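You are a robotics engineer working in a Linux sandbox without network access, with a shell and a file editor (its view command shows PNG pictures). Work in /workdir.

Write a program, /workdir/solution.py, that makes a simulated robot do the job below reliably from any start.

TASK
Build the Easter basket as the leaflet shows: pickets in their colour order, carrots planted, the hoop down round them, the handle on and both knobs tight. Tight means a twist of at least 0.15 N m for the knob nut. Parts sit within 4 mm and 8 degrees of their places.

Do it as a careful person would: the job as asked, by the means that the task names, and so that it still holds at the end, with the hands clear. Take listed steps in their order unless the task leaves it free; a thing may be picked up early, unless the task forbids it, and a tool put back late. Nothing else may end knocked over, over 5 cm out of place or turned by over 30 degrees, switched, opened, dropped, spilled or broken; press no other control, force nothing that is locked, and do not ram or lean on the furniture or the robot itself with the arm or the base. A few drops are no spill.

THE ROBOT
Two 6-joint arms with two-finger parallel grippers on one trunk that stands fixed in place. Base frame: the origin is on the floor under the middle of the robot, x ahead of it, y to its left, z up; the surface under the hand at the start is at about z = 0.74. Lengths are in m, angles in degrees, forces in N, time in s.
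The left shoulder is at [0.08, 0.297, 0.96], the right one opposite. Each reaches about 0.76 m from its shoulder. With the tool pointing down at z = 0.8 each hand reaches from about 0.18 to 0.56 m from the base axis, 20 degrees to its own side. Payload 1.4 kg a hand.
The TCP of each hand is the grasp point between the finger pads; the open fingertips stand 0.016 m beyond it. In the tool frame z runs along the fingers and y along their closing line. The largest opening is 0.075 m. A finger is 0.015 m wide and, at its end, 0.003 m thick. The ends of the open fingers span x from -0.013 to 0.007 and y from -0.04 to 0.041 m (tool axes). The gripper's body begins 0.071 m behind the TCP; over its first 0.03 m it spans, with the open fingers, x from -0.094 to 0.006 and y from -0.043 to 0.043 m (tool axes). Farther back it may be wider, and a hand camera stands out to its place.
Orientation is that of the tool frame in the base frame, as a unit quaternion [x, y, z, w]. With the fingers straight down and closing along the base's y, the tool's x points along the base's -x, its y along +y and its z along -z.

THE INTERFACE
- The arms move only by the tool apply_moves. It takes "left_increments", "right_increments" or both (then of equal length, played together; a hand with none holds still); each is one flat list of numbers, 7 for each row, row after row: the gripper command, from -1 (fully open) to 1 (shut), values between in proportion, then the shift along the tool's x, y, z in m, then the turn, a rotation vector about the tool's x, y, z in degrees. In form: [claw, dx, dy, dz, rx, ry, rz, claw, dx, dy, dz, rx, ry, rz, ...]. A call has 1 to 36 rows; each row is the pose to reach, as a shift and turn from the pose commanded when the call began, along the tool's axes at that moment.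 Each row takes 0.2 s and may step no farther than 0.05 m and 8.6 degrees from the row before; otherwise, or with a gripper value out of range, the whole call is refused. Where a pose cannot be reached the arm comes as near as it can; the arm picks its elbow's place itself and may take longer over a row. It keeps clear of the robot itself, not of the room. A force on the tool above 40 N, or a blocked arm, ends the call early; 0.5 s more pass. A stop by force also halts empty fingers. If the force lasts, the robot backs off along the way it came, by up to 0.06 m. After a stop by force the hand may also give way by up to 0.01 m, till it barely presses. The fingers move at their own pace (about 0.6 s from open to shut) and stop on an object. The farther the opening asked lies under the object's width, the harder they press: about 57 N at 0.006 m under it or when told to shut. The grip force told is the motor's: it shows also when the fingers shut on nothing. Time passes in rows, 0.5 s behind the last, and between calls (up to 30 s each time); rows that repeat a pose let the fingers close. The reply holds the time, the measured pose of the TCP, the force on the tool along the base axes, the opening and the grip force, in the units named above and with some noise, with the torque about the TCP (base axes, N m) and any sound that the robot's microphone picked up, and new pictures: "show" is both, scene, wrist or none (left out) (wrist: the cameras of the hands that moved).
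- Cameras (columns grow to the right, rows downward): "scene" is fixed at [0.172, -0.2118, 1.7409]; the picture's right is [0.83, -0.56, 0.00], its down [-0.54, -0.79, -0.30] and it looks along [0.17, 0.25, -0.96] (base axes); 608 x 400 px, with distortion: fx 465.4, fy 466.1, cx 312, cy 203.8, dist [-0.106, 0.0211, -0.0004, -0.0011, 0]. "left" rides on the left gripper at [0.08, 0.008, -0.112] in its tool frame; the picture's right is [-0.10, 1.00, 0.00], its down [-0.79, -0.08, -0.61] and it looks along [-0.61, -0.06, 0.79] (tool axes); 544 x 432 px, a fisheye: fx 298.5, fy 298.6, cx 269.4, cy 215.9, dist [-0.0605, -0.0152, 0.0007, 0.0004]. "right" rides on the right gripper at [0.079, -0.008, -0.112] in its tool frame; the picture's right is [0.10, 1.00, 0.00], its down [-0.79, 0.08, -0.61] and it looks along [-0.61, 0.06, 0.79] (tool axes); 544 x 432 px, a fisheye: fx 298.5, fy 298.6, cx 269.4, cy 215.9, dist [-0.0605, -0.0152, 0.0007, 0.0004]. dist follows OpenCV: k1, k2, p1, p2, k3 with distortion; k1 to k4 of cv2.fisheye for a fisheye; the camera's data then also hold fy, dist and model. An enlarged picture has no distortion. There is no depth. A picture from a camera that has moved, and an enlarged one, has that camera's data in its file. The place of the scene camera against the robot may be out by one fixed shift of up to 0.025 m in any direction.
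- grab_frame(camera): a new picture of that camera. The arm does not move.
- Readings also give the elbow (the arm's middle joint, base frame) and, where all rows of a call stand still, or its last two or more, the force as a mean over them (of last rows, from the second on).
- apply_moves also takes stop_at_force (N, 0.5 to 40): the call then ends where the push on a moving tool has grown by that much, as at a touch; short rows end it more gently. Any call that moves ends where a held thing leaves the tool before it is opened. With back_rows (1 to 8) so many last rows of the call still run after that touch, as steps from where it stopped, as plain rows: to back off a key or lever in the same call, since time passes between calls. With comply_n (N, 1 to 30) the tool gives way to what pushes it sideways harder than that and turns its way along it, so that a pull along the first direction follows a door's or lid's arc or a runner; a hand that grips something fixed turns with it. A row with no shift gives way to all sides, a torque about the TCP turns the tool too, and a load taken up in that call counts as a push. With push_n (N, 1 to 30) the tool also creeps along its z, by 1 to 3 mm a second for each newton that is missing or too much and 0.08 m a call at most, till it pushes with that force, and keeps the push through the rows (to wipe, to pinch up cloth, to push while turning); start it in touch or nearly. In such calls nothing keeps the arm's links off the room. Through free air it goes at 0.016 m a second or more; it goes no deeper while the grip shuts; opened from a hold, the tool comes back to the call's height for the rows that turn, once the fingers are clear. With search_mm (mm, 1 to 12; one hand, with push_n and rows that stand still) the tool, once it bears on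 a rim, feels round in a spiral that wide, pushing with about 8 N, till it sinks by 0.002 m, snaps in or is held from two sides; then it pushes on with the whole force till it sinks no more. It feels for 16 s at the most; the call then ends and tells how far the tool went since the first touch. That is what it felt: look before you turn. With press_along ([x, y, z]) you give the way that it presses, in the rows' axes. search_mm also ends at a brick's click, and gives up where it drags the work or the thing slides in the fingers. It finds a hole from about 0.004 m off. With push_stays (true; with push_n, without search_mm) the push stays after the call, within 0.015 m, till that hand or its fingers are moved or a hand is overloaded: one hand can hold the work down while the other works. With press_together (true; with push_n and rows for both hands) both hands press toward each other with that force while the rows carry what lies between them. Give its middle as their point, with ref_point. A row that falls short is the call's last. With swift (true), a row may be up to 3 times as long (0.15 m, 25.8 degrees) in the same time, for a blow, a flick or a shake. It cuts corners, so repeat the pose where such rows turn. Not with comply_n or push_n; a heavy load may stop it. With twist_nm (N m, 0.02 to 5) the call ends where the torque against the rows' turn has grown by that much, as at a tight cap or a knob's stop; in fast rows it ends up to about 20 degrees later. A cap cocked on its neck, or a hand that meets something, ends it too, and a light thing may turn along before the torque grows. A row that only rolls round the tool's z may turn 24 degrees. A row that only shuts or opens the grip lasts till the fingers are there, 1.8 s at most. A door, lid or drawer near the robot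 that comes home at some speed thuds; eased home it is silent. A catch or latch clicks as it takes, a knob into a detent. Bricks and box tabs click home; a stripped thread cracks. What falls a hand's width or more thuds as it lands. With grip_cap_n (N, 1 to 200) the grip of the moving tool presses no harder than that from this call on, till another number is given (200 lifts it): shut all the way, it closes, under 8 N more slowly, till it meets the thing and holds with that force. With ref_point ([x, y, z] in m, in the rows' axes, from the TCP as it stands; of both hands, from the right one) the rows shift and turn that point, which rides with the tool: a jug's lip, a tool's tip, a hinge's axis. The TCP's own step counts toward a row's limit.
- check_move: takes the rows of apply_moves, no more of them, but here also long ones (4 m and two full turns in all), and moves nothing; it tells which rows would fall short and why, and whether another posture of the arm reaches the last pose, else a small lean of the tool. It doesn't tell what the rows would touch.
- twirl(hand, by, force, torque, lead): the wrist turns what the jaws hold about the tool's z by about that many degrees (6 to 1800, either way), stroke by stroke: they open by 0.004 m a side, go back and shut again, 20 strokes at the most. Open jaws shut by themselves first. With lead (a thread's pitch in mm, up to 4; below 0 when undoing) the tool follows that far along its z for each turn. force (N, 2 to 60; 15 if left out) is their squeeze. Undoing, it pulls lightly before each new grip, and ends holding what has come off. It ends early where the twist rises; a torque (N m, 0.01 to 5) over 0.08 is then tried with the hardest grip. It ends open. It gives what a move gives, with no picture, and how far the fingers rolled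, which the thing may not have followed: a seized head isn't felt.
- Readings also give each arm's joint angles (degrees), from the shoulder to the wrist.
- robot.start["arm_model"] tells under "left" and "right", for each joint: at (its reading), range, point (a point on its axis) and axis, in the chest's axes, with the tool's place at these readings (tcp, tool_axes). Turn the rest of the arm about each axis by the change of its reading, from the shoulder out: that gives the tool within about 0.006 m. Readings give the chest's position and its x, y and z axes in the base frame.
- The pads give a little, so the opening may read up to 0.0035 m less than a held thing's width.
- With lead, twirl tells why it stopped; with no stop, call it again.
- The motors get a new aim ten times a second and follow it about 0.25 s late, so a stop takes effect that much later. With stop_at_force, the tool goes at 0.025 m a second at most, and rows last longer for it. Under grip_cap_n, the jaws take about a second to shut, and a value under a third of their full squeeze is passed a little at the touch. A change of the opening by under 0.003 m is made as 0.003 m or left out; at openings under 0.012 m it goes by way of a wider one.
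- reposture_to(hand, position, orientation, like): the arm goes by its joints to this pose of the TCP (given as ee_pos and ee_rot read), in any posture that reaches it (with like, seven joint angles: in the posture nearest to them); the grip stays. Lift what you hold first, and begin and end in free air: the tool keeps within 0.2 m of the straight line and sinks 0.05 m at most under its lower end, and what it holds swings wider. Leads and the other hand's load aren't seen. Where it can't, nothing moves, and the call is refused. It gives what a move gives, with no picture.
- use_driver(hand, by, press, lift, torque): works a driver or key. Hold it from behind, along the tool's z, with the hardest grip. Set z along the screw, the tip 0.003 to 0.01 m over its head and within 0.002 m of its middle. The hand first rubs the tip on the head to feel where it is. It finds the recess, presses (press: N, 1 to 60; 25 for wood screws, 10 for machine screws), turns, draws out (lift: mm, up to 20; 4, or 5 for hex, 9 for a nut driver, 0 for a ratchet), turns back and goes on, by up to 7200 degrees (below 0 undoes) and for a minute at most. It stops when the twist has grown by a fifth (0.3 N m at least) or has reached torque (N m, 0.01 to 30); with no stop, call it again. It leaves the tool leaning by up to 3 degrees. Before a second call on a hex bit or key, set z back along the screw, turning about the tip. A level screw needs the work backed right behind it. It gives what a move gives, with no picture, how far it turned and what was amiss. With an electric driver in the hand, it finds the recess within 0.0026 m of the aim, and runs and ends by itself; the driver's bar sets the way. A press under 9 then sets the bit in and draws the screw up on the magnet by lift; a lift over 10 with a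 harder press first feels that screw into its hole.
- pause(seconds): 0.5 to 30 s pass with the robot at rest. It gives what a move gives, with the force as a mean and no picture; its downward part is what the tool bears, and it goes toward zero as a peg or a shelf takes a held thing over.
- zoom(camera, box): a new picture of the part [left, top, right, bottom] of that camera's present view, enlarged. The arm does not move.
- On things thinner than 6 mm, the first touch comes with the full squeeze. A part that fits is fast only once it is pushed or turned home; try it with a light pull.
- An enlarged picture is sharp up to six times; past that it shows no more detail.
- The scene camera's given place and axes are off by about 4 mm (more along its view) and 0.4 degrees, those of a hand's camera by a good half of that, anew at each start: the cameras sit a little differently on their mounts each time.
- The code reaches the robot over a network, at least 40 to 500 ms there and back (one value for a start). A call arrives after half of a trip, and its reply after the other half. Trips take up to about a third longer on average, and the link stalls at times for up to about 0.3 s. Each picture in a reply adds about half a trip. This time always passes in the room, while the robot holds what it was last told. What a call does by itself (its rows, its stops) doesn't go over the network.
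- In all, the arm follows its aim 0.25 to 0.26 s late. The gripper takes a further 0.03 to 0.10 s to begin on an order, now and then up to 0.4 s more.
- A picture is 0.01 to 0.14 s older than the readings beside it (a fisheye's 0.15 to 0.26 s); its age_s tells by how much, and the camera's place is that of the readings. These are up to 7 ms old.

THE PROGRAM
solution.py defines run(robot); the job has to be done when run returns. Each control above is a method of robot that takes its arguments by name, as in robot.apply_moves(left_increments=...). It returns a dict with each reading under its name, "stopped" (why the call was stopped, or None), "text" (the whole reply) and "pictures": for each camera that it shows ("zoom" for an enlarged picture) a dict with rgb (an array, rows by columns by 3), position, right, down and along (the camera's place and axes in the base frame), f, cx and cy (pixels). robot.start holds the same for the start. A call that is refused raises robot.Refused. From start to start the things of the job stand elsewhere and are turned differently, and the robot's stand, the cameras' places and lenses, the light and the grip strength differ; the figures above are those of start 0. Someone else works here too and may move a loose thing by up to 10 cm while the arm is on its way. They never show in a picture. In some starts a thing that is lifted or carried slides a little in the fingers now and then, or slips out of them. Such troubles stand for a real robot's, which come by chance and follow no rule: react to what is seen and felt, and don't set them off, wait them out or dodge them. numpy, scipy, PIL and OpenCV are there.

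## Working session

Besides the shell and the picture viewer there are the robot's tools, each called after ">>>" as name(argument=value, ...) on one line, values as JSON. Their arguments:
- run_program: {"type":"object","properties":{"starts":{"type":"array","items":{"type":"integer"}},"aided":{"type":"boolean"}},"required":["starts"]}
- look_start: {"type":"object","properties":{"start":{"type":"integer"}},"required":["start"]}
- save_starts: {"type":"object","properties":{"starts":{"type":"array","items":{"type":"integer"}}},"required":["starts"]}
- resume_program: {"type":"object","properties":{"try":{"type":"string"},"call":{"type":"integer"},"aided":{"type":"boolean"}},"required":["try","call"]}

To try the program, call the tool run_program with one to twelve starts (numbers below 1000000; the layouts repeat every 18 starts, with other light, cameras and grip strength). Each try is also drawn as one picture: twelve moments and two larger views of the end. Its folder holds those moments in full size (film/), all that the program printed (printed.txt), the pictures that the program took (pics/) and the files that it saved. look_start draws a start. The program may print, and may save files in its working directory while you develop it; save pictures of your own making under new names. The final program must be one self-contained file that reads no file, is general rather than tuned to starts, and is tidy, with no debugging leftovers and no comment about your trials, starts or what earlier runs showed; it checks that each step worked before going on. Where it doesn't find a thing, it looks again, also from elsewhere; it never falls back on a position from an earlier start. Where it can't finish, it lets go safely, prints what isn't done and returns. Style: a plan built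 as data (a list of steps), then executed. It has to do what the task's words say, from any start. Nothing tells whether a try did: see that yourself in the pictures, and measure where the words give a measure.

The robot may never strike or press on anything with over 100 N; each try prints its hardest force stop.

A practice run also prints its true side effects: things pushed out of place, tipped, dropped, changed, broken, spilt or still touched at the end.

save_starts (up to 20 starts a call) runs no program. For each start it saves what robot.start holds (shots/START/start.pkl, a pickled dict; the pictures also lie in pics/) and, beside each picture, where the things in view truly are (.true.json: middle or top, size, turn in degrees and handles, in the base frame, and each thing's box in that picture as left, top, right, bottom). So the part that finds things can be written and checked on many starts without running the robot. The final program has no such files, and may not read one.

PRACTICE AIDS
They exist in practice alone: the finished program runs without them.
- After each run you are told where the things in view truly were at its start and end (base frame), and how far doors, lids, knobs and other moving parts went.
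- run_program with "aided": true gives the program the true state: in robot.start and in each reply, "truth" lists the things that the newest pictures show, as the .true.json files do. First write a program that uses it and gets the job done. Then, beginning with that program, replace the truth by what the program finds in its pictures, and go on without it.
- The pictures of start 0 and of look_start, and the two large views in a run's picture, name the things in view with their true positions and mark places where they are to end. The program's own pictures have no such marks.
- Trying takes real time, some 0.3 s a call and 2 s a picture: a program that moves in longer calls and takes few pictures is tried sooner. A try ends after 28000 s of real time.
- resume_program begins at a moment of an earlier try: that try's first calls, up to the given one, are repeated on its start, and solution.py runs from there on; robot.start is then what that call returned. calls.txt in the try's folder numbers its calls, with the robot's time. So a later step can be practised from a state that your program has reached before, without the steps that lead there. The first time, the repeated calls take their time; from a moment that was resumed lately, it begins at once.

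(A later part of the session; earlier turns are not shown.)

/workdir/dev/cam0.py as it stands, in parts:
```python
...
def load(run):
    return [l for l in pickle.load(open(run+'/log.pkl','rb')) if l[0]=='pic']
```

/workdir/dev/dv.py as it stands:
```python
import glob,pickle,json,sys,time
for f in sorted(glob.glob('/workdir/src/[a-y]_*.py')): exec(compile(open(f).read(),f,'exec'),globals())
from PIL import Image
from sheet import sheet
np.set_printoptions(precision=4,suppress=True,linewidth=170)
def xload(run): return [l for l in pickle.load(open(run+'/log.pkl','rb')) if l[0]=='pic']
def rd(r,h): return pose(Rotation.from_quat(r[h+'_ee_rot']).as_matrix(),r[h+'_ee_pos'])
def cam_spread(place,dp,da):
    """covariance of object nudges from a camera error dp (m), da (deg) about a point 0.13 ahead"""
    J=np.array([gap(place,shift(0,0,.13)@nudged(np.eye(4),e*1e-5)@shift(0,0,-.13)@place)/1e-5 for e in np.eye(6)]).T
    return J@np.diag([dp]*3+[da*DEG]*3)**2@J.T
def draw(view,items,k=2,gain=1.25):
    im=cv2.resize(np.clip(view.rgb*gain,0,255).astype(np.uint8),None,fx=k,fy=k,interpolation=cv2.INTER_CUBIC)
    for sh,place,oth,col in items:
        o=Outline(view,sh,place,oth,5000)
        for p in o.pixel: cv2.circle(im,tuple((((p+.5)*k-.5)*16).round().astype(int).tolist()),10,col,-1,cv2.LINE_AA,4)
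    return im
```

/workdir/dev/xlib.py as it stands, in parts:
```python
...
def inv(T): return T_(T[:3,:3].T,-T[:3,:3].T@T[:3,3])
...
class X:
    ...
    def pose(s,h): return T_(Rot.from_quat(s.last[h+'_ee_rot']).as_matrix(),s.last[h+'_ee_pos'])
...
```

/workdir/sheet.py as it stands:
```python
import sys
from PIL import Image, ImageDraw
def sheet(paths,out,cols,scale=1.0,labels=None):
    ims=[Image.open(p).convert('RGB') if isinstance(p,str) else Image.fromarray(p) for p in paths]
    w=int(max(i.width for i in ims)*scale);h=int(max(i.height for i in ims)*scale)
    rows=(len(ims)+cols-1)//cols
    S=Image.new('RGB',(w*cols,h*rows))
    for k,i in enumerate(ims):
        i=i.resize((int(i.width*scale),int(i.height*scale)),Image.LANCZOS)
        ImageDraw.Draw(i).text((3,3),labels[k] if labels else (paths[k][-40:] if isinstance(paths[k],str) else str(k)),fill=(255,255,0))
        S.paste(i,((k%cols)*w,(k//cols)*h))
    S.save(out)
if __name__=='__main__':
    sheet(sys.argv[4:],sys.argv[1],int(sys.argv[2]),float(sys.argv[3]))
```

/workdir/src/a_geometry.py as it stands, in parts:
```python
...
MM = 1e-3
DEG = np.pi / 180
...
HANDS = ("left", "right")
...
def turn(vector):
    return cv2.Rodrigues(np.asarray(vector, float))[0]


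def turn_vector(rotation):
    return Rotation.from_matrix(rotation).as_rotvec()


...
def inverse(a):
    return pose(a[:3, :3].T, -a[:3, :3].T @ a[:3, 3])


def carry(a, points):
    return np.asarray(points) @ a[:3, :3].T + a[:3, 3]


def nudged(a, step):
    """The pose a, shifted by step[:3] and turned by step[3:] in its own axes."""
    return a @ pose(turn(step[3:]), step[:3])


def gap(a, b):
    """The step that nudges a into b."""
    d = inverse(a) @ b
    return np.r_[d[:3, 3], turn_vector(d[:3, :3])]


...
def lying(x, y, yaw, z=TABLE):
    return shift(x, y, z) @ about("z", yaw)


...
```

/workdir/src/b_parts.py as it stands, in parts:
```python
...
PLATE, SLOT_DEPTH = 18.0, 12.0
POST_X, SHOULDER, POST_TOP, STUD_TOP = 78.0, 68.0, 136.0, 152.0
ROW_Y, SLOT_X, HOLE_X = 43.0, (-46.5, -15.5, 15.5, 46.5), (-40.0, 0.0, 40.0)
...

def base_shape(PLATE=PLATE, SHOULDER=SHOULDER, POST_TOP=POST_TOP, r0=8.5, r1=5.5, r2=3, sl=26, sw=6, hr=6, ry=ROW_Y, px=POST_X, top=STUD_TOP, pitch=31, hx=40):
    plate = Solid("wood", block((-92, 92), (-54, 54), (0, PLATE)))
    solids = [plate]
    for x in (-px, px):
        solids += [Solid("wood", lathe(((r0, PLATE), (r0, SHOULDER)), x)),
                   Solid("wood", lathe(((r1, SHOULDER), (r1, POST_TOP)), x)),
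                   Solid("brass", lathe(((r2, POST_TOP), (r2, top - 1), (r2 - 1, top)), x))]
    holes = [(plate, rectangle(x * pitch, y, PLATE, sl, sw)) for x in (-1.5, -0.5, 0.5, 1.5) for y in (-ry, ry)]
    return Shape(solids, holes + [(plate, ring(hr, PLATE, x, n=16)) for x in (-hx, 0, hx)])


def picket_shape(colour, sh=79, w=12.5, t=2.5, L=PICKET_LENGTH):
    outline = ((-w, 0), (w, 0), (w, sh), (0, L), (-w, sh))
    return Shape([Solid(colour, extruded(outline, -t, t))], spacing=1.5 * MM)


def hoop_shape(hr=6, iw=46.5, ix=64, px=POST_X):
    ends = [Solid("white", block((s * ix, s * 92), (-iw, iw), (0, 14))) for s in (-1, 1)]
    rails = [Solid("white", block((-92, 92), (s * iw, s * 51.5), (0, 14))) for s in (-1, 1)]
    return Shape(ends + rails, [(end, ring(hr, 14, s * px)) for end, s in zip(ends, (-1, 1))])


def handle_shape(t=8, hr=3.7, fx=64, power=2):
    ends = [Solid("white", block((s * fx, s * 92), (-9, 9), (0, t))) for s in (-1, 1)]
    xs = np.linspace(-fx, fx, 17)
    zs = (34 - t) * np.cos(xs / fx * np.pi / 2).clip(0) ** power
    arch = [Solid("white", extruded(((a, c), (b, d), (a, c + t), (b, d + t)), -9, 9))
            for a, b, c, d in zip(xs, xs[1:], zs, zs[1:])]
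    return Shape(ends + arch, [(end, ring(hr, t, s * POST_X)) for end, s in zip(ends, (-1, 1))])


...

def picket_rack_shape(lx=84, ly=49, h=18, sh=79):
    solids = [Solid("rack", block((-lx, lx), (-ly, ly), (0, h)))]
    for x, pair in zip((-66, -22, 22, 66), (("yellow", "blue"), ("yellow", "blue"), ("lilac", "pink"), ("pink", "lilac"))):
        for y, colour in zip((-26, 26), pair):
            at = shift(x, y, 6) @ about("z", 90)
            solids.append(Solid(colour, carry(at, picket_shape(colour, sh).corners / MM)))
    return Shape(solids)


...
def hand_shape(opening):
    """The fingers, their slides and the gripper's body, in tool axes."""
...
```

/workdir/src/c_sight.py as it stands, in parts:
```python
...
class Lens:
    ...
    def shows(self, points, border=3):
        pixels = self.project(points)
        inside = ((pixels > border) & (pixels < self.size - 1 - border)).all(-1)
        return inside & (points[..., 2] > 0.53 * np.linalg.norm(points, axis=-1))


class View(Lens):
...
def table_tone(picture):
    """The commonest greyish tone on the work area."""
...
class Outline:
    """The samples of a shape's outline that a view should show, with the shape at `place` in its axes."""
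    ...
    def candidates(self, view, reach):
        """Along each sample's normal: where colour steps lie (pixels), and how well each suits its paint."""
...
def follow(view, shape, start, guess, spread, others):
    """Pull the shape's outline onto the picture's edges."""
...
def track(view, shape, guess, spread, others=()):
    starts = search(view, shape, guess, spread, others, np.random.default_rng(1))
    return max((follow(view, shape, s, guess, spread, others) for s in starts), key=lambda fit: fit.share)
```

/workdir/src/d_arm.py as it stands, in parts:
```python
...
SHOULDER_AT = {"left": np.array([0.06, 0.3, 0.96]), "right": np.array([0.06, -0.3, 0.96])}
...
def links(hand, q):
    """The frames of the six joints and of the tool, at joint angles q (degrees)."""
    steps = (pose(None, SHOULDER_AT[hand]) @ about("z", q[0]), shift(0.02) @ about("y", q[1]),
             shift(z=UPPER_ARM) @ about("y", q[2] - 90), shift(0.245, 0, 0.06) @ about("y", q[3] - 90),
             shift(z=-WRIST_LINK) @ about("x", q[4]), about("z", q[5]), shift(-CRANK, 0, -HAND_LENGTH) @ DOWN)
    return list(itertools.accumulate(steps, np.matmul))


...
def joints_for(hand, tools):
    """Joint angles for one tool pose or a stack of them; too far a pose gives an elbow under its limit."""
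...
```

>>> run_program(starts=[0,7], aided=true)

```text
start 0: the program ran to its end; ended at 177 s after 91 calls; force stops 0; side effects: none; picture: runs/007_start0/film.png
truly, at the start (base frame, m): basket base middle [0.502, -0.021, 0.816], turned 167.0 degrees; pink picket middle [0.472, 0.298, 0.791], turned -92.0 degrees; yellow picket middle [0.426, 0.248, 0.791], turned -92.0 degrees; blue picket middle [0.384, 0.301, 0.791], turned -92.0 degrees; lilac picket middle [0.516, 0.297, 0.791], turned -92.0 degrees; lilac picket middle [0.47, 0.246, 0.791], turned -92.0 degrees; blue picket middle [0.428, 0.3, 0.791], turned -92.0 degrees; yellow picket middle [0.382, 0.249, 0.791], turned -92.0 degrees; pink picket middle [0.514, 0.245, 0.791], turned -92.0 degrees; felt carrot middle [0.264, 0.226, 0.798], turned -96.0 degrees; felt carrot middle [0.258, 0.171, 0.798], turned -96.0 degrees; felt carrot middle [0.253, 0.115, 0.798], turned -96.0 degrees; basket hoop middle [0.487, -0.214, 0.747], turned -142.0 degrees; basket handle middle [0.332, -0.064, 0.757], turned 73.0 degrees; knob nut middle [0.299, -0.285, 0.752], turned -61.0 degrees; knob nut middle [0.382, 0.107, 0.752], turned 103.0 degrees
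truly, at the end (base frame, m): basket base middle [0.502, -0.021, 0.816], turned 167.0 degrees; pink picket middle [0.472, 0.298, 0.791], turned -92.0 degrees; yellow picket middle [0.426, 0.248, 0.791], turned -92.0 degrees; blue picket middle [0.384, 0.301, 0.791], turned -92.0 degrees; lilac picket middle [0.516, 0.297, 0.791], turned -92.0 degrees; lilac picket middle [0.47, 0.246, 0.791], turned -92.0 degrees; blue picket middle [0.428, 0.3, 0.791], turned -92.0 degrees; yellow picket middle [0.382, 0.249, 0.791], turned -92.0 degrees; pink picket middle [0.514, 0.245, 0.791], turned -92.0 degrees; felt carrot middle [0.264, 0.226, 0.798], turned -96.0 degrees; felt carrot middle [0.258, 0.171, 0.798], turned -96.0 degrees; felt carrot middle [0.253, 0.115, 0.798], turned -96.0 degrees; basket hoop middle [0.487, -0.214, 0.747], turned -142.0 degrees; basket handle middle [0.332, -0.064, 0.757], turned 73.0 degrees; knob nut middle [0.299, -0.285, 0.752], turned -61.0 degrees; knob nut middle [0.382, 0.107, 0.752], turned 103.0 degrees
134.45164561271667

start 7: the program ran to its end; ended at 188 s after 94 calls; force stops 0; side effects: none; picture: runs/007_start7/film.png
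truly, at the start (base frame, m): basket base middle [0.477, 0.036, 0.816], turned -24.0 degrees; pink picket middle [0.486, 0.238, 0.791], turned -87.0 degrees; yellow picket middle [0.445, 0.183, 0.791], turned -87.0 degrees; blue picket middle [0.399, 0.233, 0.791], turned -87.0 degrees; lilac picket middle [0.53, 0.24, 0.791], turned -87.0 degrees; lilac picket middle [0.489, 0.186, 0.791], turned -87.0 degrees; blue picket middle [0.442, 0.235, 0.791], turned -87.0 degrees; yellow picket middle [0.402, 0.181, 0.791], turned -87.0 degrees; pink picket middle [0.533, 0.188, 0.791], turned -87.0 degrees; felt carrot middle [0.278, 0.198, 0.798], turned -68.0 degrees; felt carrot middle [0.299, 0.146, 0.798], turned -68.0 degrees; felt carrot middle [0.32, 0.094, 0.798], turned -68.0 degrees; basket hoop middle [0.491, -0.183, 0.747], turned 121.0 degrees; basket handle middle [0.281, -0.073, 0.757], turned -104.0 degrees; knob nut middle [0.291, -0.225, 0.752], turned 56.0 degrees; knob nut middle [0.361, -0.146, 0.752], turned -138.0 degrees
truly, at the end (base frame, m): basket base middle [0.477, 0.036, 0.816], turned -24.0 degrees; pink picket middle [0.486, 0.238, 0.791], turned -87.0 degrees; yellow picket middle [0.445, 0.183, 0.791], turned -87.0 degrees; blue picket middle [0.399, 0.233, 0.791], turned -87.0 degrees; lilac picket middle [0.53, 0.24, 0.791], turned -87.0 degrees; lilac picket middle [0.489, 0.186, 0.791], turned -87.0 degrees; blue picket middle [0.442, 0.235, 0.791], turned -87.0 degrees; yellow picket middle [0.402, 0.181, 0.791], turned -87.0 degrees; pink picket middle [0.533, 0.188, 0.791], turned -87.0 degrees; felt carrot middle [0.278, 0.198, 0.798], turned -68.0 degrees; felt carrot middle [0.299, 0.146, 0.798], turned -68.0 degrees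; felt carrot middle [0.32, 0.094, 0.798], turned -68.0 degrees; basket hoop middle [0.491, -0.183, 0.747], turned 121.0 degrees; basket handle middle [0.281, -0.073, 0.757], turned -104.0 degrees; knob nut middle [0.291, -0.225, 0.752], turned 56.0 degrees; knob nut middle [0.361, -0.146, 0.752], turned -138.0 degrees
147.75785541534424
```

```bash
ls -d /workdir/runs/* | tail -2
```

```text
/workdir/runs/007_start0
/workdir/runs/007_start7
```

```bash
cd /workdir; cat > dev/c2.py <<'E'
from dv import *
import inspect
from scipy.spatial import cKDTree
OBJ={0:{'base':lying(.502,-.021,167),'hoop':lying(.487,-.214,-142),'handle':lying(.332,-.064,73),'picket':lying(.449,.273,-2),'carrot':lying(.258,.171,84),'nut':lying(.299,-.285,0),'nut2':lying(.382,.107,0)},
 7:{'base':lying(.477,.036,-24),'hoop':lying(.491,-.183,121),'handle':lying(.281,-.073,-104),'picket':lying(.4658,.2105,3),'carrot':lying(.299,.146,-68),'nut':lying(.291,-.225,0),'nut2':lying(.361,-.146,0)}}
MK={'base':base_shape,'hoop':hoop_shape,'handle':handle_shape,'picket':picket_rack_shape,'carrot':carrot_rack_shape,'nut':nut_shape,'nut2':nut_shape}
def views(n,runs=(('007',0),('007',7)),any=False):
    out=[]
    for run,s in runs:
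        S=pickle.load(open(f'shots/{s}/start.pkl','rb'));bal={c:table_tone(S['pictures'][c]) for c in S['pictures']}
        for l in xload(f'runs/{run}_start{s}'):
            if (l[6]!=n and not any) or l[1]=='scene':continue
            v=View(l[1],l[3],bal[l[1]]);g=inverse(v.told)@OBJ[s][n]
            oth=[(hand_shape(l[4][l[1]+'_width']),inverse(v.told)@rd(l[4],l[1]))]
            v.s=s;v.l=l
            if v.shows(g[:3,3],40): out.append((v,g,cam_spread(g,0.006,3),oth))
    return out
def refine(mk,par,V,rounds=4,lam=0.3):
    places=[None]*len(V)
    for it in range(rounds):
        sh=mk(**par);names=list(par);alt=[mk(**{**par,k:par[k]+0.1}) for k in names]
        A=np.eye(len(names))*lam;b=np.zeros(len(names));shares=[];rms=[]
        for i,(v,g,sp,oth) in enumerate(V):
            f=track(v,sh,g,sp,oth) if places[i] is None else follow(v,sh,places[i],g,sp,oth)
            places[i]=f.place;shares.append(f.share)
            if f.share<0.5:continue
            o=Outline(v,sh,f.place,oth,2000);off,sc=o.candidates(v,5)
            like=sc*np.exp(-.5*(off/(3 if it<rounds-2 else 1.5))**2);w=like.max(1);r=off[np.arange(len(w)),like.argmax(1)]
            J=[]
            for a in alt:
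                o2=Outline(v,a,f.place,oth,5000)
                d,j=cKDTree(np.c_[o2.point/MM,o2.normal*2]).query(np.c_[o.point/MM,o.normal*2])
                J.append(np.where(d<0.4,((o2.pixel[j]-o.pixel)*o.normal).sum(1)/0.1,0))
            J=np.c_[np.array(J).T,o.slope];H=J.T*w@J;g_=J.T@(w*r);n=len(names)
            H[n:,n:]+=np.linalg.inv(sp)*5;K=H[:n,n:]@np.linalg.inv(H[n:,n:])
            A+=H[:n,:n]-K@H[n:,:n];b+=g_[:n]-K@g_[n:];rms.append(np.sqrt((w*r*r).sum()/w.sum()))
        d=np.linalg.solve(A,b)
        par={k:round(float(par[k]+x),2) for k,x in zip(names,d)}
    print(par,'\n sd',(np.sqrt(np.diag(np.linalg.inv(A)))).round(2),'share',np.round(np.percentile(shares,[0,20,50]),2),'rms %.2f'%np.mean(rms),len(V))
    return par,places
def defaults(mk): return {k:p.default for k,p in inspect.signature(mk).parameters.items() if p.default is not inspect._empty}
if __name__=='__main__':
    refine(base_shape,defaults(base_shape),views('base')[::2])
    refine(hoop_shape,defaults(hoop_shape),views('hoop'))
    refine(handle_shape,defaults(handle_shape),views('handle'))
    refine(picket_rack_shape,defaults(picket_rack_shape),views('picket'),6)
E
time python3 dev/c2.py
```

```text
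{'PLATE': 18.31, 'SHOULDER': 62.58, 'POST_TOP': 132.89, 'r0': 8.51, 'r1': 5.2, 'r2': 2.96, 'sl': 25.79, 'sw': 5.68, 'hr': 6.01, 'ry': 43.06, 'px': 78.09, 'top': 150.61, 'pitch': 31.03, 'hx': 40.03} 
 sd [0.05 0.11 0.1  0.03 0.01 0.02 0.04 0.02 0.02 0.01 0.03 0.09 0.02 0.03] share [0.96 0.97 0.98] rms 0.23 24
{'hr': 5.88, 'iw': 47.14, 'ix': 64.26, 'px': 78.11} 
 sd [0.03 0.03 0.03 0.04] share [0.96 0.98 0.99] rms 0.30 8
{'t': 4.16, 'hr': 3.64, 'fx': 60.78, 'power': 1.89} 
 sd [0.24 0.03 0.57 0.09] share [0.92 0.93 0.96] rms 0.50 6
{'lx': 84.83, 'ly': 49.89, 'h': 19.0, 'sh': 77.23} 
 sd [0.04 0.03 0.14 0.1 ] share [0.95 0.98 0.98] rms 0.33 10
real	0m26.203s
user	0m25.150s
sys	0m1.180s
```

```bash
cd /workdir; python3 - <<'E'
import re
p='src/b_parts.py';s=open(p).read()
s=s.replace('78.0, 68.0, 136.0, 152.0','78.0, 62.5, 133.0, 151.0').replace('r1=5.5, r2=3, sl=26, sw=6','r1=5.2, r2=3, sl=25.8, sw=5.7').replace('hr=6, iw=46.5, ix=64','hr=5.9, iw=47, ix=64.2').replace('t=8, hr=3.7, fx=64, power=2','t=5, hr=3.65, fx=62, power=2').replace('lx=84, ly=49, h=18, sh=79','lx=85, ly=50, h=19, sh=77.3').replace('sh=79, w','sh=77.3, w')
open(p,'w').write(s)
E
cat > dev/c3.py <<'E'
from c2 import *
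D=[]
for n in ['base','hoop','picket']:
    sh=MK[n]()
    for v,g,sp,oth in views(n):
        f=track(v,sh,g,sp*4,oth)
        D.append(dict(s=v.s,h=v.camera,n=n,place=f.place,info=f.information,told=v.told,read=rd(v.l[4],v.camera),t=v.l[4]['clock'],share=f.share,F=v.l[4][v.camera+'_force']))
D.sort(key=lambda d:(d['s'],d['t']))
pickle.dump(D,open('dev/cal.pkl','wb'))
for d in D:
    mount=inverse(d['read'])@d['told'];T=OBJ[d['s']][d['n']]@inverse(d['place'])@inverse(mount)
    q=joints_for(d['h'],d['read']);q2=joints_for(d['h'],T)
    if d['s']==0:print(d['s'],d['h'][0],d['n'][:4],q.round(0),'dp',((T[:3,3]-d['read'][:3,3])/MM).round(1),'dr',(turn_vector(T[:3,:3]@d['read'][:3,:3].T)/DEG).round(1),'dq',(q2-q).round(1))
E
python3 dev/c3.py
```

```text
0 l base [-49.  30.  73.  58.  26.  12.] dp [ 2.9  8.9 -8. ] dr [ 2.4  2.4 -0.6] dq [ 1.2  1.8 -1.4  2.2 -0.8 -1.7]
0 l base [-49.  27.  80.  51.  23.  68.] dp [ 3.4 10.6 -9.9] dr [ 2.4  2.3 -0.7] dq [ 1.4  1.7 -1.1  1.9 -0.8 -2.1]
0 l base [-40.  27.  78.  54.   8.  48.] dp [ 0.9  7.1 -7.7] dr [ 1.9  2.6 -0.7] dq [ 0.9  2.4 -2.5  3.1 -0.7 -1.5]
0 l base [-21.  28.  72.  59. -25. -11.] dp [-0.8  1.8 -2.6] dr [ 1.   3.1 -0.7] dq [ 0.3  3.4 -5.   5.3 -0.5 -0.9]
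0 l base [-25.  39.  63.  55. -26. -12.] dp [ 0.4  5.3 -4.1] dr [ 1.3  3.1 -0.4] dq [ 0.7  3.8 -6.1  6.1 -0.5 -1. ]
0 l base [-45.  37.  64.  63.  25.  72.] dp [ 3.2 10.1 -9. ] dr [ 2.   2.5 -0.5] dq [ 1.3  2.  -1.8  2.2 -0.8 -1.8]
0 l base [-39.  39.  53.  64.   3.  -8.] dp [-1.1  4.9 -7.3] dr [ 2.2  2.8 -0.6] dq [ 0.4  3.4 -4.8  4.9 -0.5 -1. ]
0 l base [-32.  19.  92.  42. -12. -11.] dp [-1.2  4.7 -6.2] dr [ 1.8  3.  -0.8] dq [ 0.6  2.6 -3.   4.1 -0.6 -1.2]
0 l pick [-22.   4. 102.  62.  19.  65.] dp [-0.4  1.7 -2.9] dr [ 0.2  2.7 -0.1] dq [ 0.7  2.1 -2.   2.2 -0.9 -0.6]
0 l pick [  5.   3. 108.  56.  -6.  66.] dp [ 0.5 -1.  -0.7] dr [-1.6  2.6  0.1] dq [ 0.5  2.5 -2.5  2.8 -1.4 -0.1]
0 l pick [-6. 15. 97. 52. 12. 25.] dp [-0.3  0.4 -2.3] dr [-1.   2.8  0.3] dq [ 0.7  2.4 -2.9  3.2 -1.3 -0. ]
0 l pick [ 7. 28. 79. 66. -6. 28.] dp [ 0.9 -3.1  0.7] dr [-1.5  2.4  0.2] dq [ 0.1  2.7 -3.9  3.7 -1.2  0.2]
0 l pick [ 10.  28.  72.  74. -15. -16.] dp [ 0.3 -4.9  0.8] dr [-1.7  2.8  0.2] dq [-0.2  3.1 -4.4  4.2 -1.2  0.5]
0 l base [-31.  20.  92.  43. -12. -11.] dp [ 0.3  6.9 -6.3] dr [ 1.7  3.  -0.4] dq [ 0.9  2.6 -3.   4.1 -0.6 -1.3]
0 l base [-32.  18.  93.  41. -12. -12.] dp [-1.1  4.6 -6. ] dr [ 1.7  3.  -0.9] dq [ 0.6  2.6 -3.   4.1 -0.7 -1.3]
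0 l base [-31.  19.  92.  42. -12. -12.] dp [ 0.5  6.8 -5.7] dr [ 1.7  2.9 -0.5] dq [ 0.9  2.5 -3.   4.1 -0.6 -1.3]
0 l base [-32.  19.  93.  43. -13. -11.] dp [-1.4  4.8 -6.3] dr [ 1.6  2.9 -0.8] dq [ 0.6  2.5 -2.6  3.8 -0.8 -1.3]
0 r base [21. 23. 82. 56. 14. 56.] dp [-3.2  0.3 -0.3] dr [-1.2 -1.9 -2.3] dq [ 1.2 -2.1  3.3 -3.1 -2.9 -2.7]
0 r base [27. 54. 33. 78.  6. -0.] dp [-3.9  2.5 -2.8] dr [-1.  -2.2 -2.2] dq [ 1.1 -5.2 10.2 -6.8 -2.7 -2.7]
0 r base [36. 25. 85. 47.  6. 37.] dp [-2.7  2.8 -0.3] dr [-0.6 -1.8 -2.3] dq [ 1.4 -1.1  2.  -2.3 -2.9 -2.7]
0 r base [ 29.  30.  66.  70.   2. -24.] dp [-4.1  6.4 -2.1] dr [-0.8 -2.4 -1.8] dq [ 1.8 -2.2  3.7 -3.2 -2.7 -3. ]
0 r base [ 43.  22.  88.  55. -25. -80.] dp [-2.   6.5 -0.1] dr [ 0.1 -3.  -1.9] dq [ 1.9 -0.6  1.6 -1.7 -3.  -3.5]
0 r base [23. 33. 63. 68. 20. 51.] dp [-3.8  3.3 -1.2] dr [-1.5 -1.8 -1.9] dq [ 1.5 -2.4  4.  -3.6 -2.9 -2.8]
0 r base [ 46.  23.  83.  59. -21. -90.] dp [-2.   7.4 -0.7] dr [ 0.1 -3.  -1.9] dq [ 2.1 -0.5  1.5 -1.8 -3.1 -3.6]
0 r base [33. 40. 53. 73.  4. 13.] dp [-4.1  5.  -1.2] dr [-0.9 -2.2 -1.8] dq [ 1.6 -2.2  4.1 -3.4 -2.7 -2.8]
0 r hoop [ 14.  23.  82.  60. -11. -20.] dp [-2.6  4.3  2.3] dr [-1.1 -2.4 -1.7] dq [ 1.4 -2.1  2.7 -2.1 -2.5 -2.6]
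0 r hoop [ 24.  41.  59.  79. -14.  44.] dp [-3.7  1.9  1.1] dr [-1.1 -3.5 -1.7] dq [ 1.2 -3.   5.1 -4.1 -2.6 -2.9]
0 r hoop [13. 35. 71. 70. -3. 27.] dp [-3.3  2.1  1.2] dr [-1.7 -2.5 -1.5] dq [ 1.2 -2.5  3.8 -3.1 -2.5 -2.5]
0 r hoop [ 28.   8.  99.  61. -13.   6.] dp [-2.2  3.2  3.6] dr [-0.6 -2.6 -1.9] dq [ 1.5 -1.3  1.  -0.9 -2.5 -3.1]
0 r base [33. 41. 53. 73.  4. 14.] dp [-4.5  5.4 -1.8] dr [-0.9 -2.  -1.6] dq [ 1.6 -2.   3.9 -3.2 -2.5 -2.7]
0 r base [33. 40. 55. 72.  3. 13.] dp [-2.6  2.7 -1.3] dr [-0.9 -2.2 -2.1] dq [ 1.2 -2.1  3.9 -3.3 -2.7 -2.8]
0 r base [33. 40. 54. 72.  5. 13.] dp [-4.3  5.5 -1. ] dr [-0.7 -2.  -1.8] dq [ 1.5 -2.1  3.9 -3.3 -2.5 -2.8]
0 r base [33. 41. 54. 73.  3. 14.] dp [-2.9  2.7 -2.2] dr [-1.1 -2.2 -2. ] dq [ 1.3 -2.1  4.1 -3.4 -2.8 -2.7]
```

```bash
cd /workdir; cat > dev/c4.py <<'E'
from c2 import *
from scipy.optimize import least_squares
D=pickle.load(open('dev/cal.pkl','rb'))
for s in (0,7):
    prev={};sg={}
    for l in pickle.load(open(f'runs/007_start{s}/log.pkl','rb')):
        if l[0]=='go':
            h=l[1];q=joints_for(h,rd(l[3],h))
            if h in prev: sg[l[3]['clock']]=np.clip((q-prev[h])/0.3,-1,1)
            prev[h]=q
    for d in D:
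        if d['s']==s: d['sg']=sg.get(d['t'],np.zeros(6));d['q']=joints_for(d['h'],d['read']);d['mount']=inverse(d['read'])@d['told']
def grav(h,q):
    L=links(h,q);ax=[2,1,1,1,0,2]
    M=[(1,carry(L[1],[0,0,.13]),1.4),(2,carry(L[2],[.12,0,.05]),1.0),(3,carry(L[3],[0,0,-.05]),.45),(4,L[4][:3,3],.4),(5,carry(L[5],[0,0,-.07]),.7)]
    return np.array([sum(np.cross(p-L[j][:3,3],[0,0,-9.8*m])@L[j][:3,ax[j]] for k,p,m in M if k>=j) for j in range(6)])
for d in D:d['g']=grav(d['h'],d['q']);d['mount']=np.mean([inverse(e['read'])@e['told'] for e in D if e['s']==d['s'] and e['h']==d['h']],0);d['read2']=d['told']@inverse(d['mount']);d['q']=joints_for(d['h'],d['read2'])
BL={'off':(6,2),'back':(6,.3),'sag':(6,.5),'mount':(6,1),'toolrot':(3,4),'armrot':(3,4),'wristrot':(3,4),'worldrot':(3,4),'scale':(6,1),'base':(6,2),'linrot':(18,1.5)}
def model(d,p):
    g=lambda k:p.get(k,np.zeros(BL[k][0]))
    q=d['q']+g('off')-g('back')*d['sg']+g('sag')*d['g']+g('scale')*(d['q']-[0,30,75,60,0,0])/57
    L=links(d['h'],q);T=L[-1]
    w=L[0][:3,:3]@g('armrot')+T[:3,:3]@g('toolrot')+L[4][:3,:3]@g('wristrot')+g('worldrot')+L[0][:3,:3]@(g('linrot').reshape(3,6)@((d['q']-[0,30,75,60,0,0])/57))
    T=pose(turn(w*DEG)@T[:3,:3],T[:3,3])
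    B=pose(None,SHOULDER_AT[d['h']]);T=nudged(B,g('base')*np.r_[[MM]*3,[.1*DEG]*3])@inverse(B)@T
    return nudged(T@d['mount'],g('mount')*np.r_[[1.5*MM]*3,[.2*DEG]*3])
def fitm(s,h,ks,show=False):
    E=[d for d in D if d['s']==s and d['h']==h];ns=sorted({d['n'] for d in E})
    sd=np.concatenate([[BL[k][1]]*BL[k][0] for k in ks]+[[.4,.4,.3]]*len(ns))
    def un(x):
        p={};i=0
        for k in ks:p[k]=x[i:i+BL[k][0]];i+=BL[k][0]
        return p,dict(zip(ns,x[i:].reshape(-1,3)))
    def res(x):
        p,o=un(x);R=[]
        for d in E:
            O=OBJ[s][d['n']]@lying(*(o[d['n']][:2]*MM),o[d['n']][2],0)
            R.append(gap(model(d,p)@inverse(d['mount']),O@inverse(d['place'])@inverse(d['mount']))/np.r_[[MM]*3,[DEG]*3])
        return np.array(R)
    r=least_squares(lambda x:np.r_[(res(x)/[.3,.3,.3,.1,.1,.1]).ravel(),x/sd],0*sd)
    print(s,h,ks,'rms',np.sqrt((res(r.x)**2).mean(0)).round(2))
    if show:print('   ',{k:v.round(2).tolist() for k,v in un(r.x)[0].items()})
if __name__=='__main__':
  for s in (0,7):
    for h in HANDS:
        b=['off','back','sag','mount']
        for ks in (b,b+['toolrot'],b+['armrot'],b+['worldrot'],b+['toolrot','armrot','worldrot','scale','base']): fitm(s,h,ks,len(ks)!=5)
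E
time python3 dev/c4.py
```

```text
0 left ['off', 'back', 'sag', 'mount'] rms [0.71 0.54 0.84 0.34 0.24 0.15]
    {'off': [0.65, 0.68, -8.62, 2.97, -0.54, 0.01], 'back': [0.17, 0.16, -0.06, 0.01, 0.05, 0.06], 'sag': [-0.0, 0.07, 1.28, -0.01, -1.05, -0.0], 'mount': [-1.17, 0.78, 1.91, 2.33, -0.24, 0.26]}
0 left ['off', 'back', 'sag', 'mount', 'toolrot'] rms [0.71 0.54 0.84 0.34 0.24 0.15]
0 left ['off', 'back', 'sag', 'mount', 'armrot'] rms [0.48 0.4  0.59 0.25 0.23 0.13]
0 left ['off', 'back', 'sag', 'mount', 'worldrot'] rms [0.69 0.41 0.6  0.15 0.16 0.11]
0 left ['off', 'back', 'sag', 'mount', 'toolrot', 'armrot', 'worldrot', 'scale', 'base'] rms [0.26 0.29 0.3  0.04 0.07 0.06]
    {'off': [0.3, -0.01, -1.63, 2.42, -1.5, 1.23], 'back': [0.17, 0.09, 0.01, 0.02, 0.08, 0.03], 'sag': [0.0, 0.1, 0.24, 0.58, 0.09, -0.0], 'mount': [-0.39, 0.06, 1.72, -0.04, -0.14, -0.03], 'toolrot': [0.16, 0.19, 0.88], 'armrot': [0.46, 1.09, -0.03], 'worldrot': [-0.38, -1.21, -0.03], 'scale': [-0.29, -0.45, 0.16, 0.42, -0.51, -0.04], 'base': [7.16, 1.96, 1.83, 4.35, -4.23, 0.03]}
0 right ['off', 'back', 'sag', 'mount'] rms [0.71 0.77 0.99 0.23 0.2  0.1 ]
    {'off': [1.39, -2.26, -0.02, -1.36, -2.48, -1.92], 'back': [0.13, 0.1, 0.11, 0.07, 0.11, 0.07], 'sag': [-0.0, 0.15, 0.17, -0.03, 0.78, -0.0], 'mount': [-0.16, -2.83, -0.04, -1.39, -0.46, -0.15]}
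0 right ['off', 'back', 'sag', 'mount', 'toolrot'] rms [0.71 0.77 0.99 0.23 0.2  0.1 ]
0 right ['off', 'back', 'sag', 'mount', 'armrot'] rms [0.53 0.39 0.61 0.16 0.17 0.05]
0 right ['off', 'back', 'sag', 'mount', 'worldrot'] rms [0.44 0.45 0.69 0.25 0.13 0.06]
0 right ['off', 'back', 'sag', 'mount', 'toolrot', 'armrot', 'worldrot', 'scale', 'base'] rms [0.27 0.21 0.4  0.13 0.11 0.04]
    {'off': [0.22, 0.83, 0.97, 0.0, -1.47, -0.9], 'back': [0.16, 0.08, 0.12, 0.09, 0.09, 0.05], 'sag': [-0.0, 0.04, -0.37, 0.26, -0.01, 0.0], 'mount': [0.2, 0.13, -1.34, -0.03, 0.1, 0.04], 'toolrot': [-0.04, 0.14, 1.19], 'armrot': [0.19, -1.38, 0.08], 'worldrot': [-0.3, -0.86, 0.08], 'scale': [0.4, -0.35, -0.18, -0.42, 0.19, 0.04], 'base': [-5.3, 2.79, 2.06, -4.93, -2.21, 0.02]}
7 left ['off', 'back', 'sag', 'mount'] rms [0.89 0.77 0.61 0.23 0.2  0.11]
    {'off': [0.97, 1.64, -8.11, 3.77, 0.11, 0.54], 'back': [0.17, 0.08, -0.02, 0.03, 0.08, 0.06], 'sag': [0.0, -0.02, 1.16, -0.05, -0.92, 0.0], 'mount': [-0.68, -0.1, 1.22, 1.28, 0.03, 0.25]}
7 left ['off', 'back', 'sag', 'mount', 'toolrot'] rms [0.89 0.77 0.61 0.23 0.21 0.11]
7 left ['off', 'back', 'sag', 'mount', 'armrot'] rms [0.52 0.66 0.84 0.18 0.13 0.08]
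7 left ['off', 'back', 'sag', 'mount', 'worldrot'] rms [0.67 0.69 0.63 0.27 0.19 0.12]
7 left ['off', 'back', 'sag', 'mount', 'toolrot', 'armrot', 'worldrot', 'scale', 'base'] rms [0.26 0.3  0.35 0.06 0.06 0.08]
    {'off': [0.03, 0.72, -1.83, 2.56, 0.08, 0.81], 'back': [0.17, 0.07, 0.0, 0.01, 0.04, 0.06], 'sag': [0.0, -0.07, 0.49, 0.24, 0.1, 0.0], 'mount': [-0.54, -0.58, 0.52, 0.18, -0.17, -0.0], 'toolrot': [-0.16, 0.03, -0.27], 'armrot': [-0.36, 0.99, -0.09], 'worldrot': [-0.31, -0.76, -0.09], 'scale': [-0.19, 0.87, 0.13, 0.25, -0.5, 0.01], 'base': [12.2, 1.9, 1.84, 3.65, -2.98, 0.0]}
7 right ['off', 'back', 'sag', 'mount'] rms [1.12 1.06 0.8  0.34 0.36 0.15]
    {'off': [-0.47, -6.51, 1.92, -4.09, 3.61, 0.97], 'back': [0.07, 0.05, 0.04, 0.01, 0.12, 0.03], 'sag': [0.0, 0.4, 0.31, -0.26, 2.27, -0.0], 'mount': [0.16, -0.54, 0.56, -1.74, 0.44, 0.22]}
7 right ['off', 'back', 'sag', 'mount', 'toolrot'] rms [1.12 1.06 0.8  0.34 0.36 0.15]
7 right ['off', 'back', 'sag', 'mount', 'armrot'] rms [0.58 0.79 0.77 0.23 0.25 0.1 ]
7 right ['off', 'back', 'sag', 'mount', 'worldrot'] rms [0.63 0.8  0.65 0.25 0.24 0.17]
7 right ['off', 'back', 'sag', 'mount', 'toolrot', 'armrot', 'worldrot', 'scale', 'base'] rms [0.35 0.38 0.35 0.11 0.1  0.11]
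    {'off': [-1.31, -0.2, -0.93, -0.05, 3.99, 0.3], 'back': [0.14, 0.06, 0.02, 0.03, 0.08, 0.02], 'sag': [-0.0, 0.08, -0.17, -0.1, 0.07, 0.0], 'mount': [0.05, -0.19, 2.17, 0.06, 0.07, 0.07], 'toolrot': [0.0, -0.13, 0.19], 'armrot': [0.18, -1.2, 0.24], 'worldrot': [0.05, -1.2, 0.24], 'scale': [0.59, 0.06, -0.5, -1.55, -0.91, 0.07], 'base': [-11.29, -1.51, 1.14, -2.45, -0.62, -0.13]}
real	0m25.838s
user	0m28.913s
sys	0m0.080s
```

```bash
cd /workdir && ls -la . src dev runs v | head -150 && wc -l src/*.py dev/*.py
```

```text
.:
total 72
drwxr-xr-x  9 agent agent  4096 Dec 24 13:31 .
drwxr-xr-x 22 root  root   4096 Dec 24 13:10 ..
drwxr-xr-x  2 agent agent  4096 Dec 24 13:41 dev
drwxr-xr-x  2 agent agent  4096 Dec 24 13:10 pics
drwxr-xr-x 10 agent agent  4096 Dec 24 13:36 runs
-rw-r--r--  1 agent agent   747 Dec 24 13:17 sheet.py
drwxr-xr-x 20 agent agent  4096 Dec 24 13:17 shots
-rw-r--r--  1 agent agent 30758 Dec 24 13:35 solution.py
drwxr-xr-x  2 agent agent  4096 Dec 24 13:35 src
drwxr-xr-x  3 agent agent  4096 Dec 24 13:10 start0
drwxr-xr-x  2 agent agent  4096 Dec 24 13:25 v

dev:
total 144
drwxr-xr-x 2 agent agent  4096 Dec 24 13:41 .
drwxr-xr-x 9 agent agent  4096 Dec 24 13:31 ..
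-rw-r--r-- 1 agent agent   778 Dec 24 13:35 a1.py
-rw-r--r-- 1 agent agent   190 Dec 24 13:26 a2.py
-rw-r--r-- 1 agent agent   807 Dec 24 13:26 a3.py
-rw-r--r-- 1 agent agent  1228 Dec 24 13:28 a4.py
-rw-r--r-- 1 agent agent   543 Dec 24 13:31 b1.py
-rw-r--r-- 1 agent agent  1032 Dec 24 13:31 b2.py
-rw-r--r-- 1 agent agent  1530 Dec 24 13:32 b3.py
-rw-r--r-- 1 agent agent  1300 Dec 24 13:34 c1.py
-rw-r--r-- 1 agent agent  3096 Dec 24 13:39 c2.py
-rw-r--r-- 1 agent agent   746 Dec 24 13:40 c3.py
-rw-r--r-- 1 agent agent  2841 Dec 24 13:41 c4.py
-rw-r--r-- 1 agent agent 59292 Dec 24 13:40 cal.pkl
-rw-r--r-- 1 agent agent  1025 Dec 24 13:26 cam0.py
-rw-r--r-- 1 agent agent  1072 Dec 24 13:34 dv.py
-rw-r--r-- 1 agent agent   820 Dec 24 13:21 e1.py
-rw-r--r-- 1 agent agent  1416 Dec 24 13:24 e2.py
-rw-r--r-- 1 agent agent  1423 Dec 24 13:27 e3.py
-rw-r--r-- 1 agent agent  2737 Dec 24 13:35 e4.py
-rw-r--r-- 1 agent agent  1005 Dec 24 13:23 kin0.py
-rw-r--r-- 1 agent agent  2250 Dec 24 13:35 xlib.py

runs:
total 40
drwxr-xr-x 10 agent agent 4096 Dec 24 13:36 .
drwxr-xr-x  9 agent agent 4096 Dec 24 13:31 ..
drwxr-xr-x  4 agent agent 4096 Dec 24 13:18 002_start0
drwxr-xr-x  4 agent agent 4096 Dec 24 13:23 003_start0
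drwxr-xr-x  4 agent agent 4096 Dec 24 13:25 004_start0
drwxr-xr-x  4 agent agent 4096 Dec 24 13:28 005_start0
drwxr-xr-x  4 agent agent 4096 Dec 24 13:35 006_start0
drwxr-xr-x  4 agent agent 4096 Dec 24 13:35 006_start7
drwxr-xr-x  4 agent agent 4096 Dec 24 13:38 007_start0
drwxr-xr-x  4 agent agent 4096 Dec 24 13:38 007_start7

src:
total 40
drwxr-xr-x 2 agent agent  4096 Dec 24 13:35 .
drwxr-xr-x 9 agent agent  4096 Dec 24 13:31 ..
-rw-r--r-- 1 agent agent  5787 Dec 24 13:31 a_geometry.py
-rw-r--r-- 1 agent agent  3921 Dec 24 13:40 b_parts.py
-rw-r--r-- 1 agent agent 13537 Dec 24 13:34 c_sight.py
-rw-r--r-- 1 agent agent  2537 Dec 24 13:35 d_arm.py

v:
total 17728
drwxr-xr-x 2 agent agent    4096 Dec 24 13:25 .
drwxr-xr-x 9 agent agent    4096 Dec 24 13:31 ..
-rw-r--r-- 1 agent agent 2635566 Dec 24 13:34 a.png
-rw-r--r-- 1 agent agent 2949309 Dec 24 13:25 b.png
-rw-r--r-- 1 agent agent 3237763 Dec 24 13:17 s1.png
-rw-r--r-- 1 agent agent 3251126 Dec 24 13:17 s2.png
-rw-r--r-- 1 agent agent 2642853 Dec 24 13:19 w1.png
-rw-r--r-- 1 agent agent 3412116 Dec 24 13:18 z1.png
  173 src/a_geometry.py
   78 src/b_parts.py
  256 src/c_sight.py
   52 src/d_arm.py
   16 dev/a1.py
    4 dev/a2.py
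   16 dev/a3.py
   20 dev/a4.py
   13 dev/b1.py
   21 dev/b2.py
   19 dev/b3.py
   20 dev/c1.py
   46 dev/c2.py
   13 dev/c3.py
   47 dev/c4.py
   23 dev/cam0.py
   17 dev/dv.py
   21 dev/e1.py
   29 dev/e2.py
   30 dev/e3.py
   48 dev/e4.py
   23 dev/kin0.py
   44 dev/xlib.py
 1029 total
```

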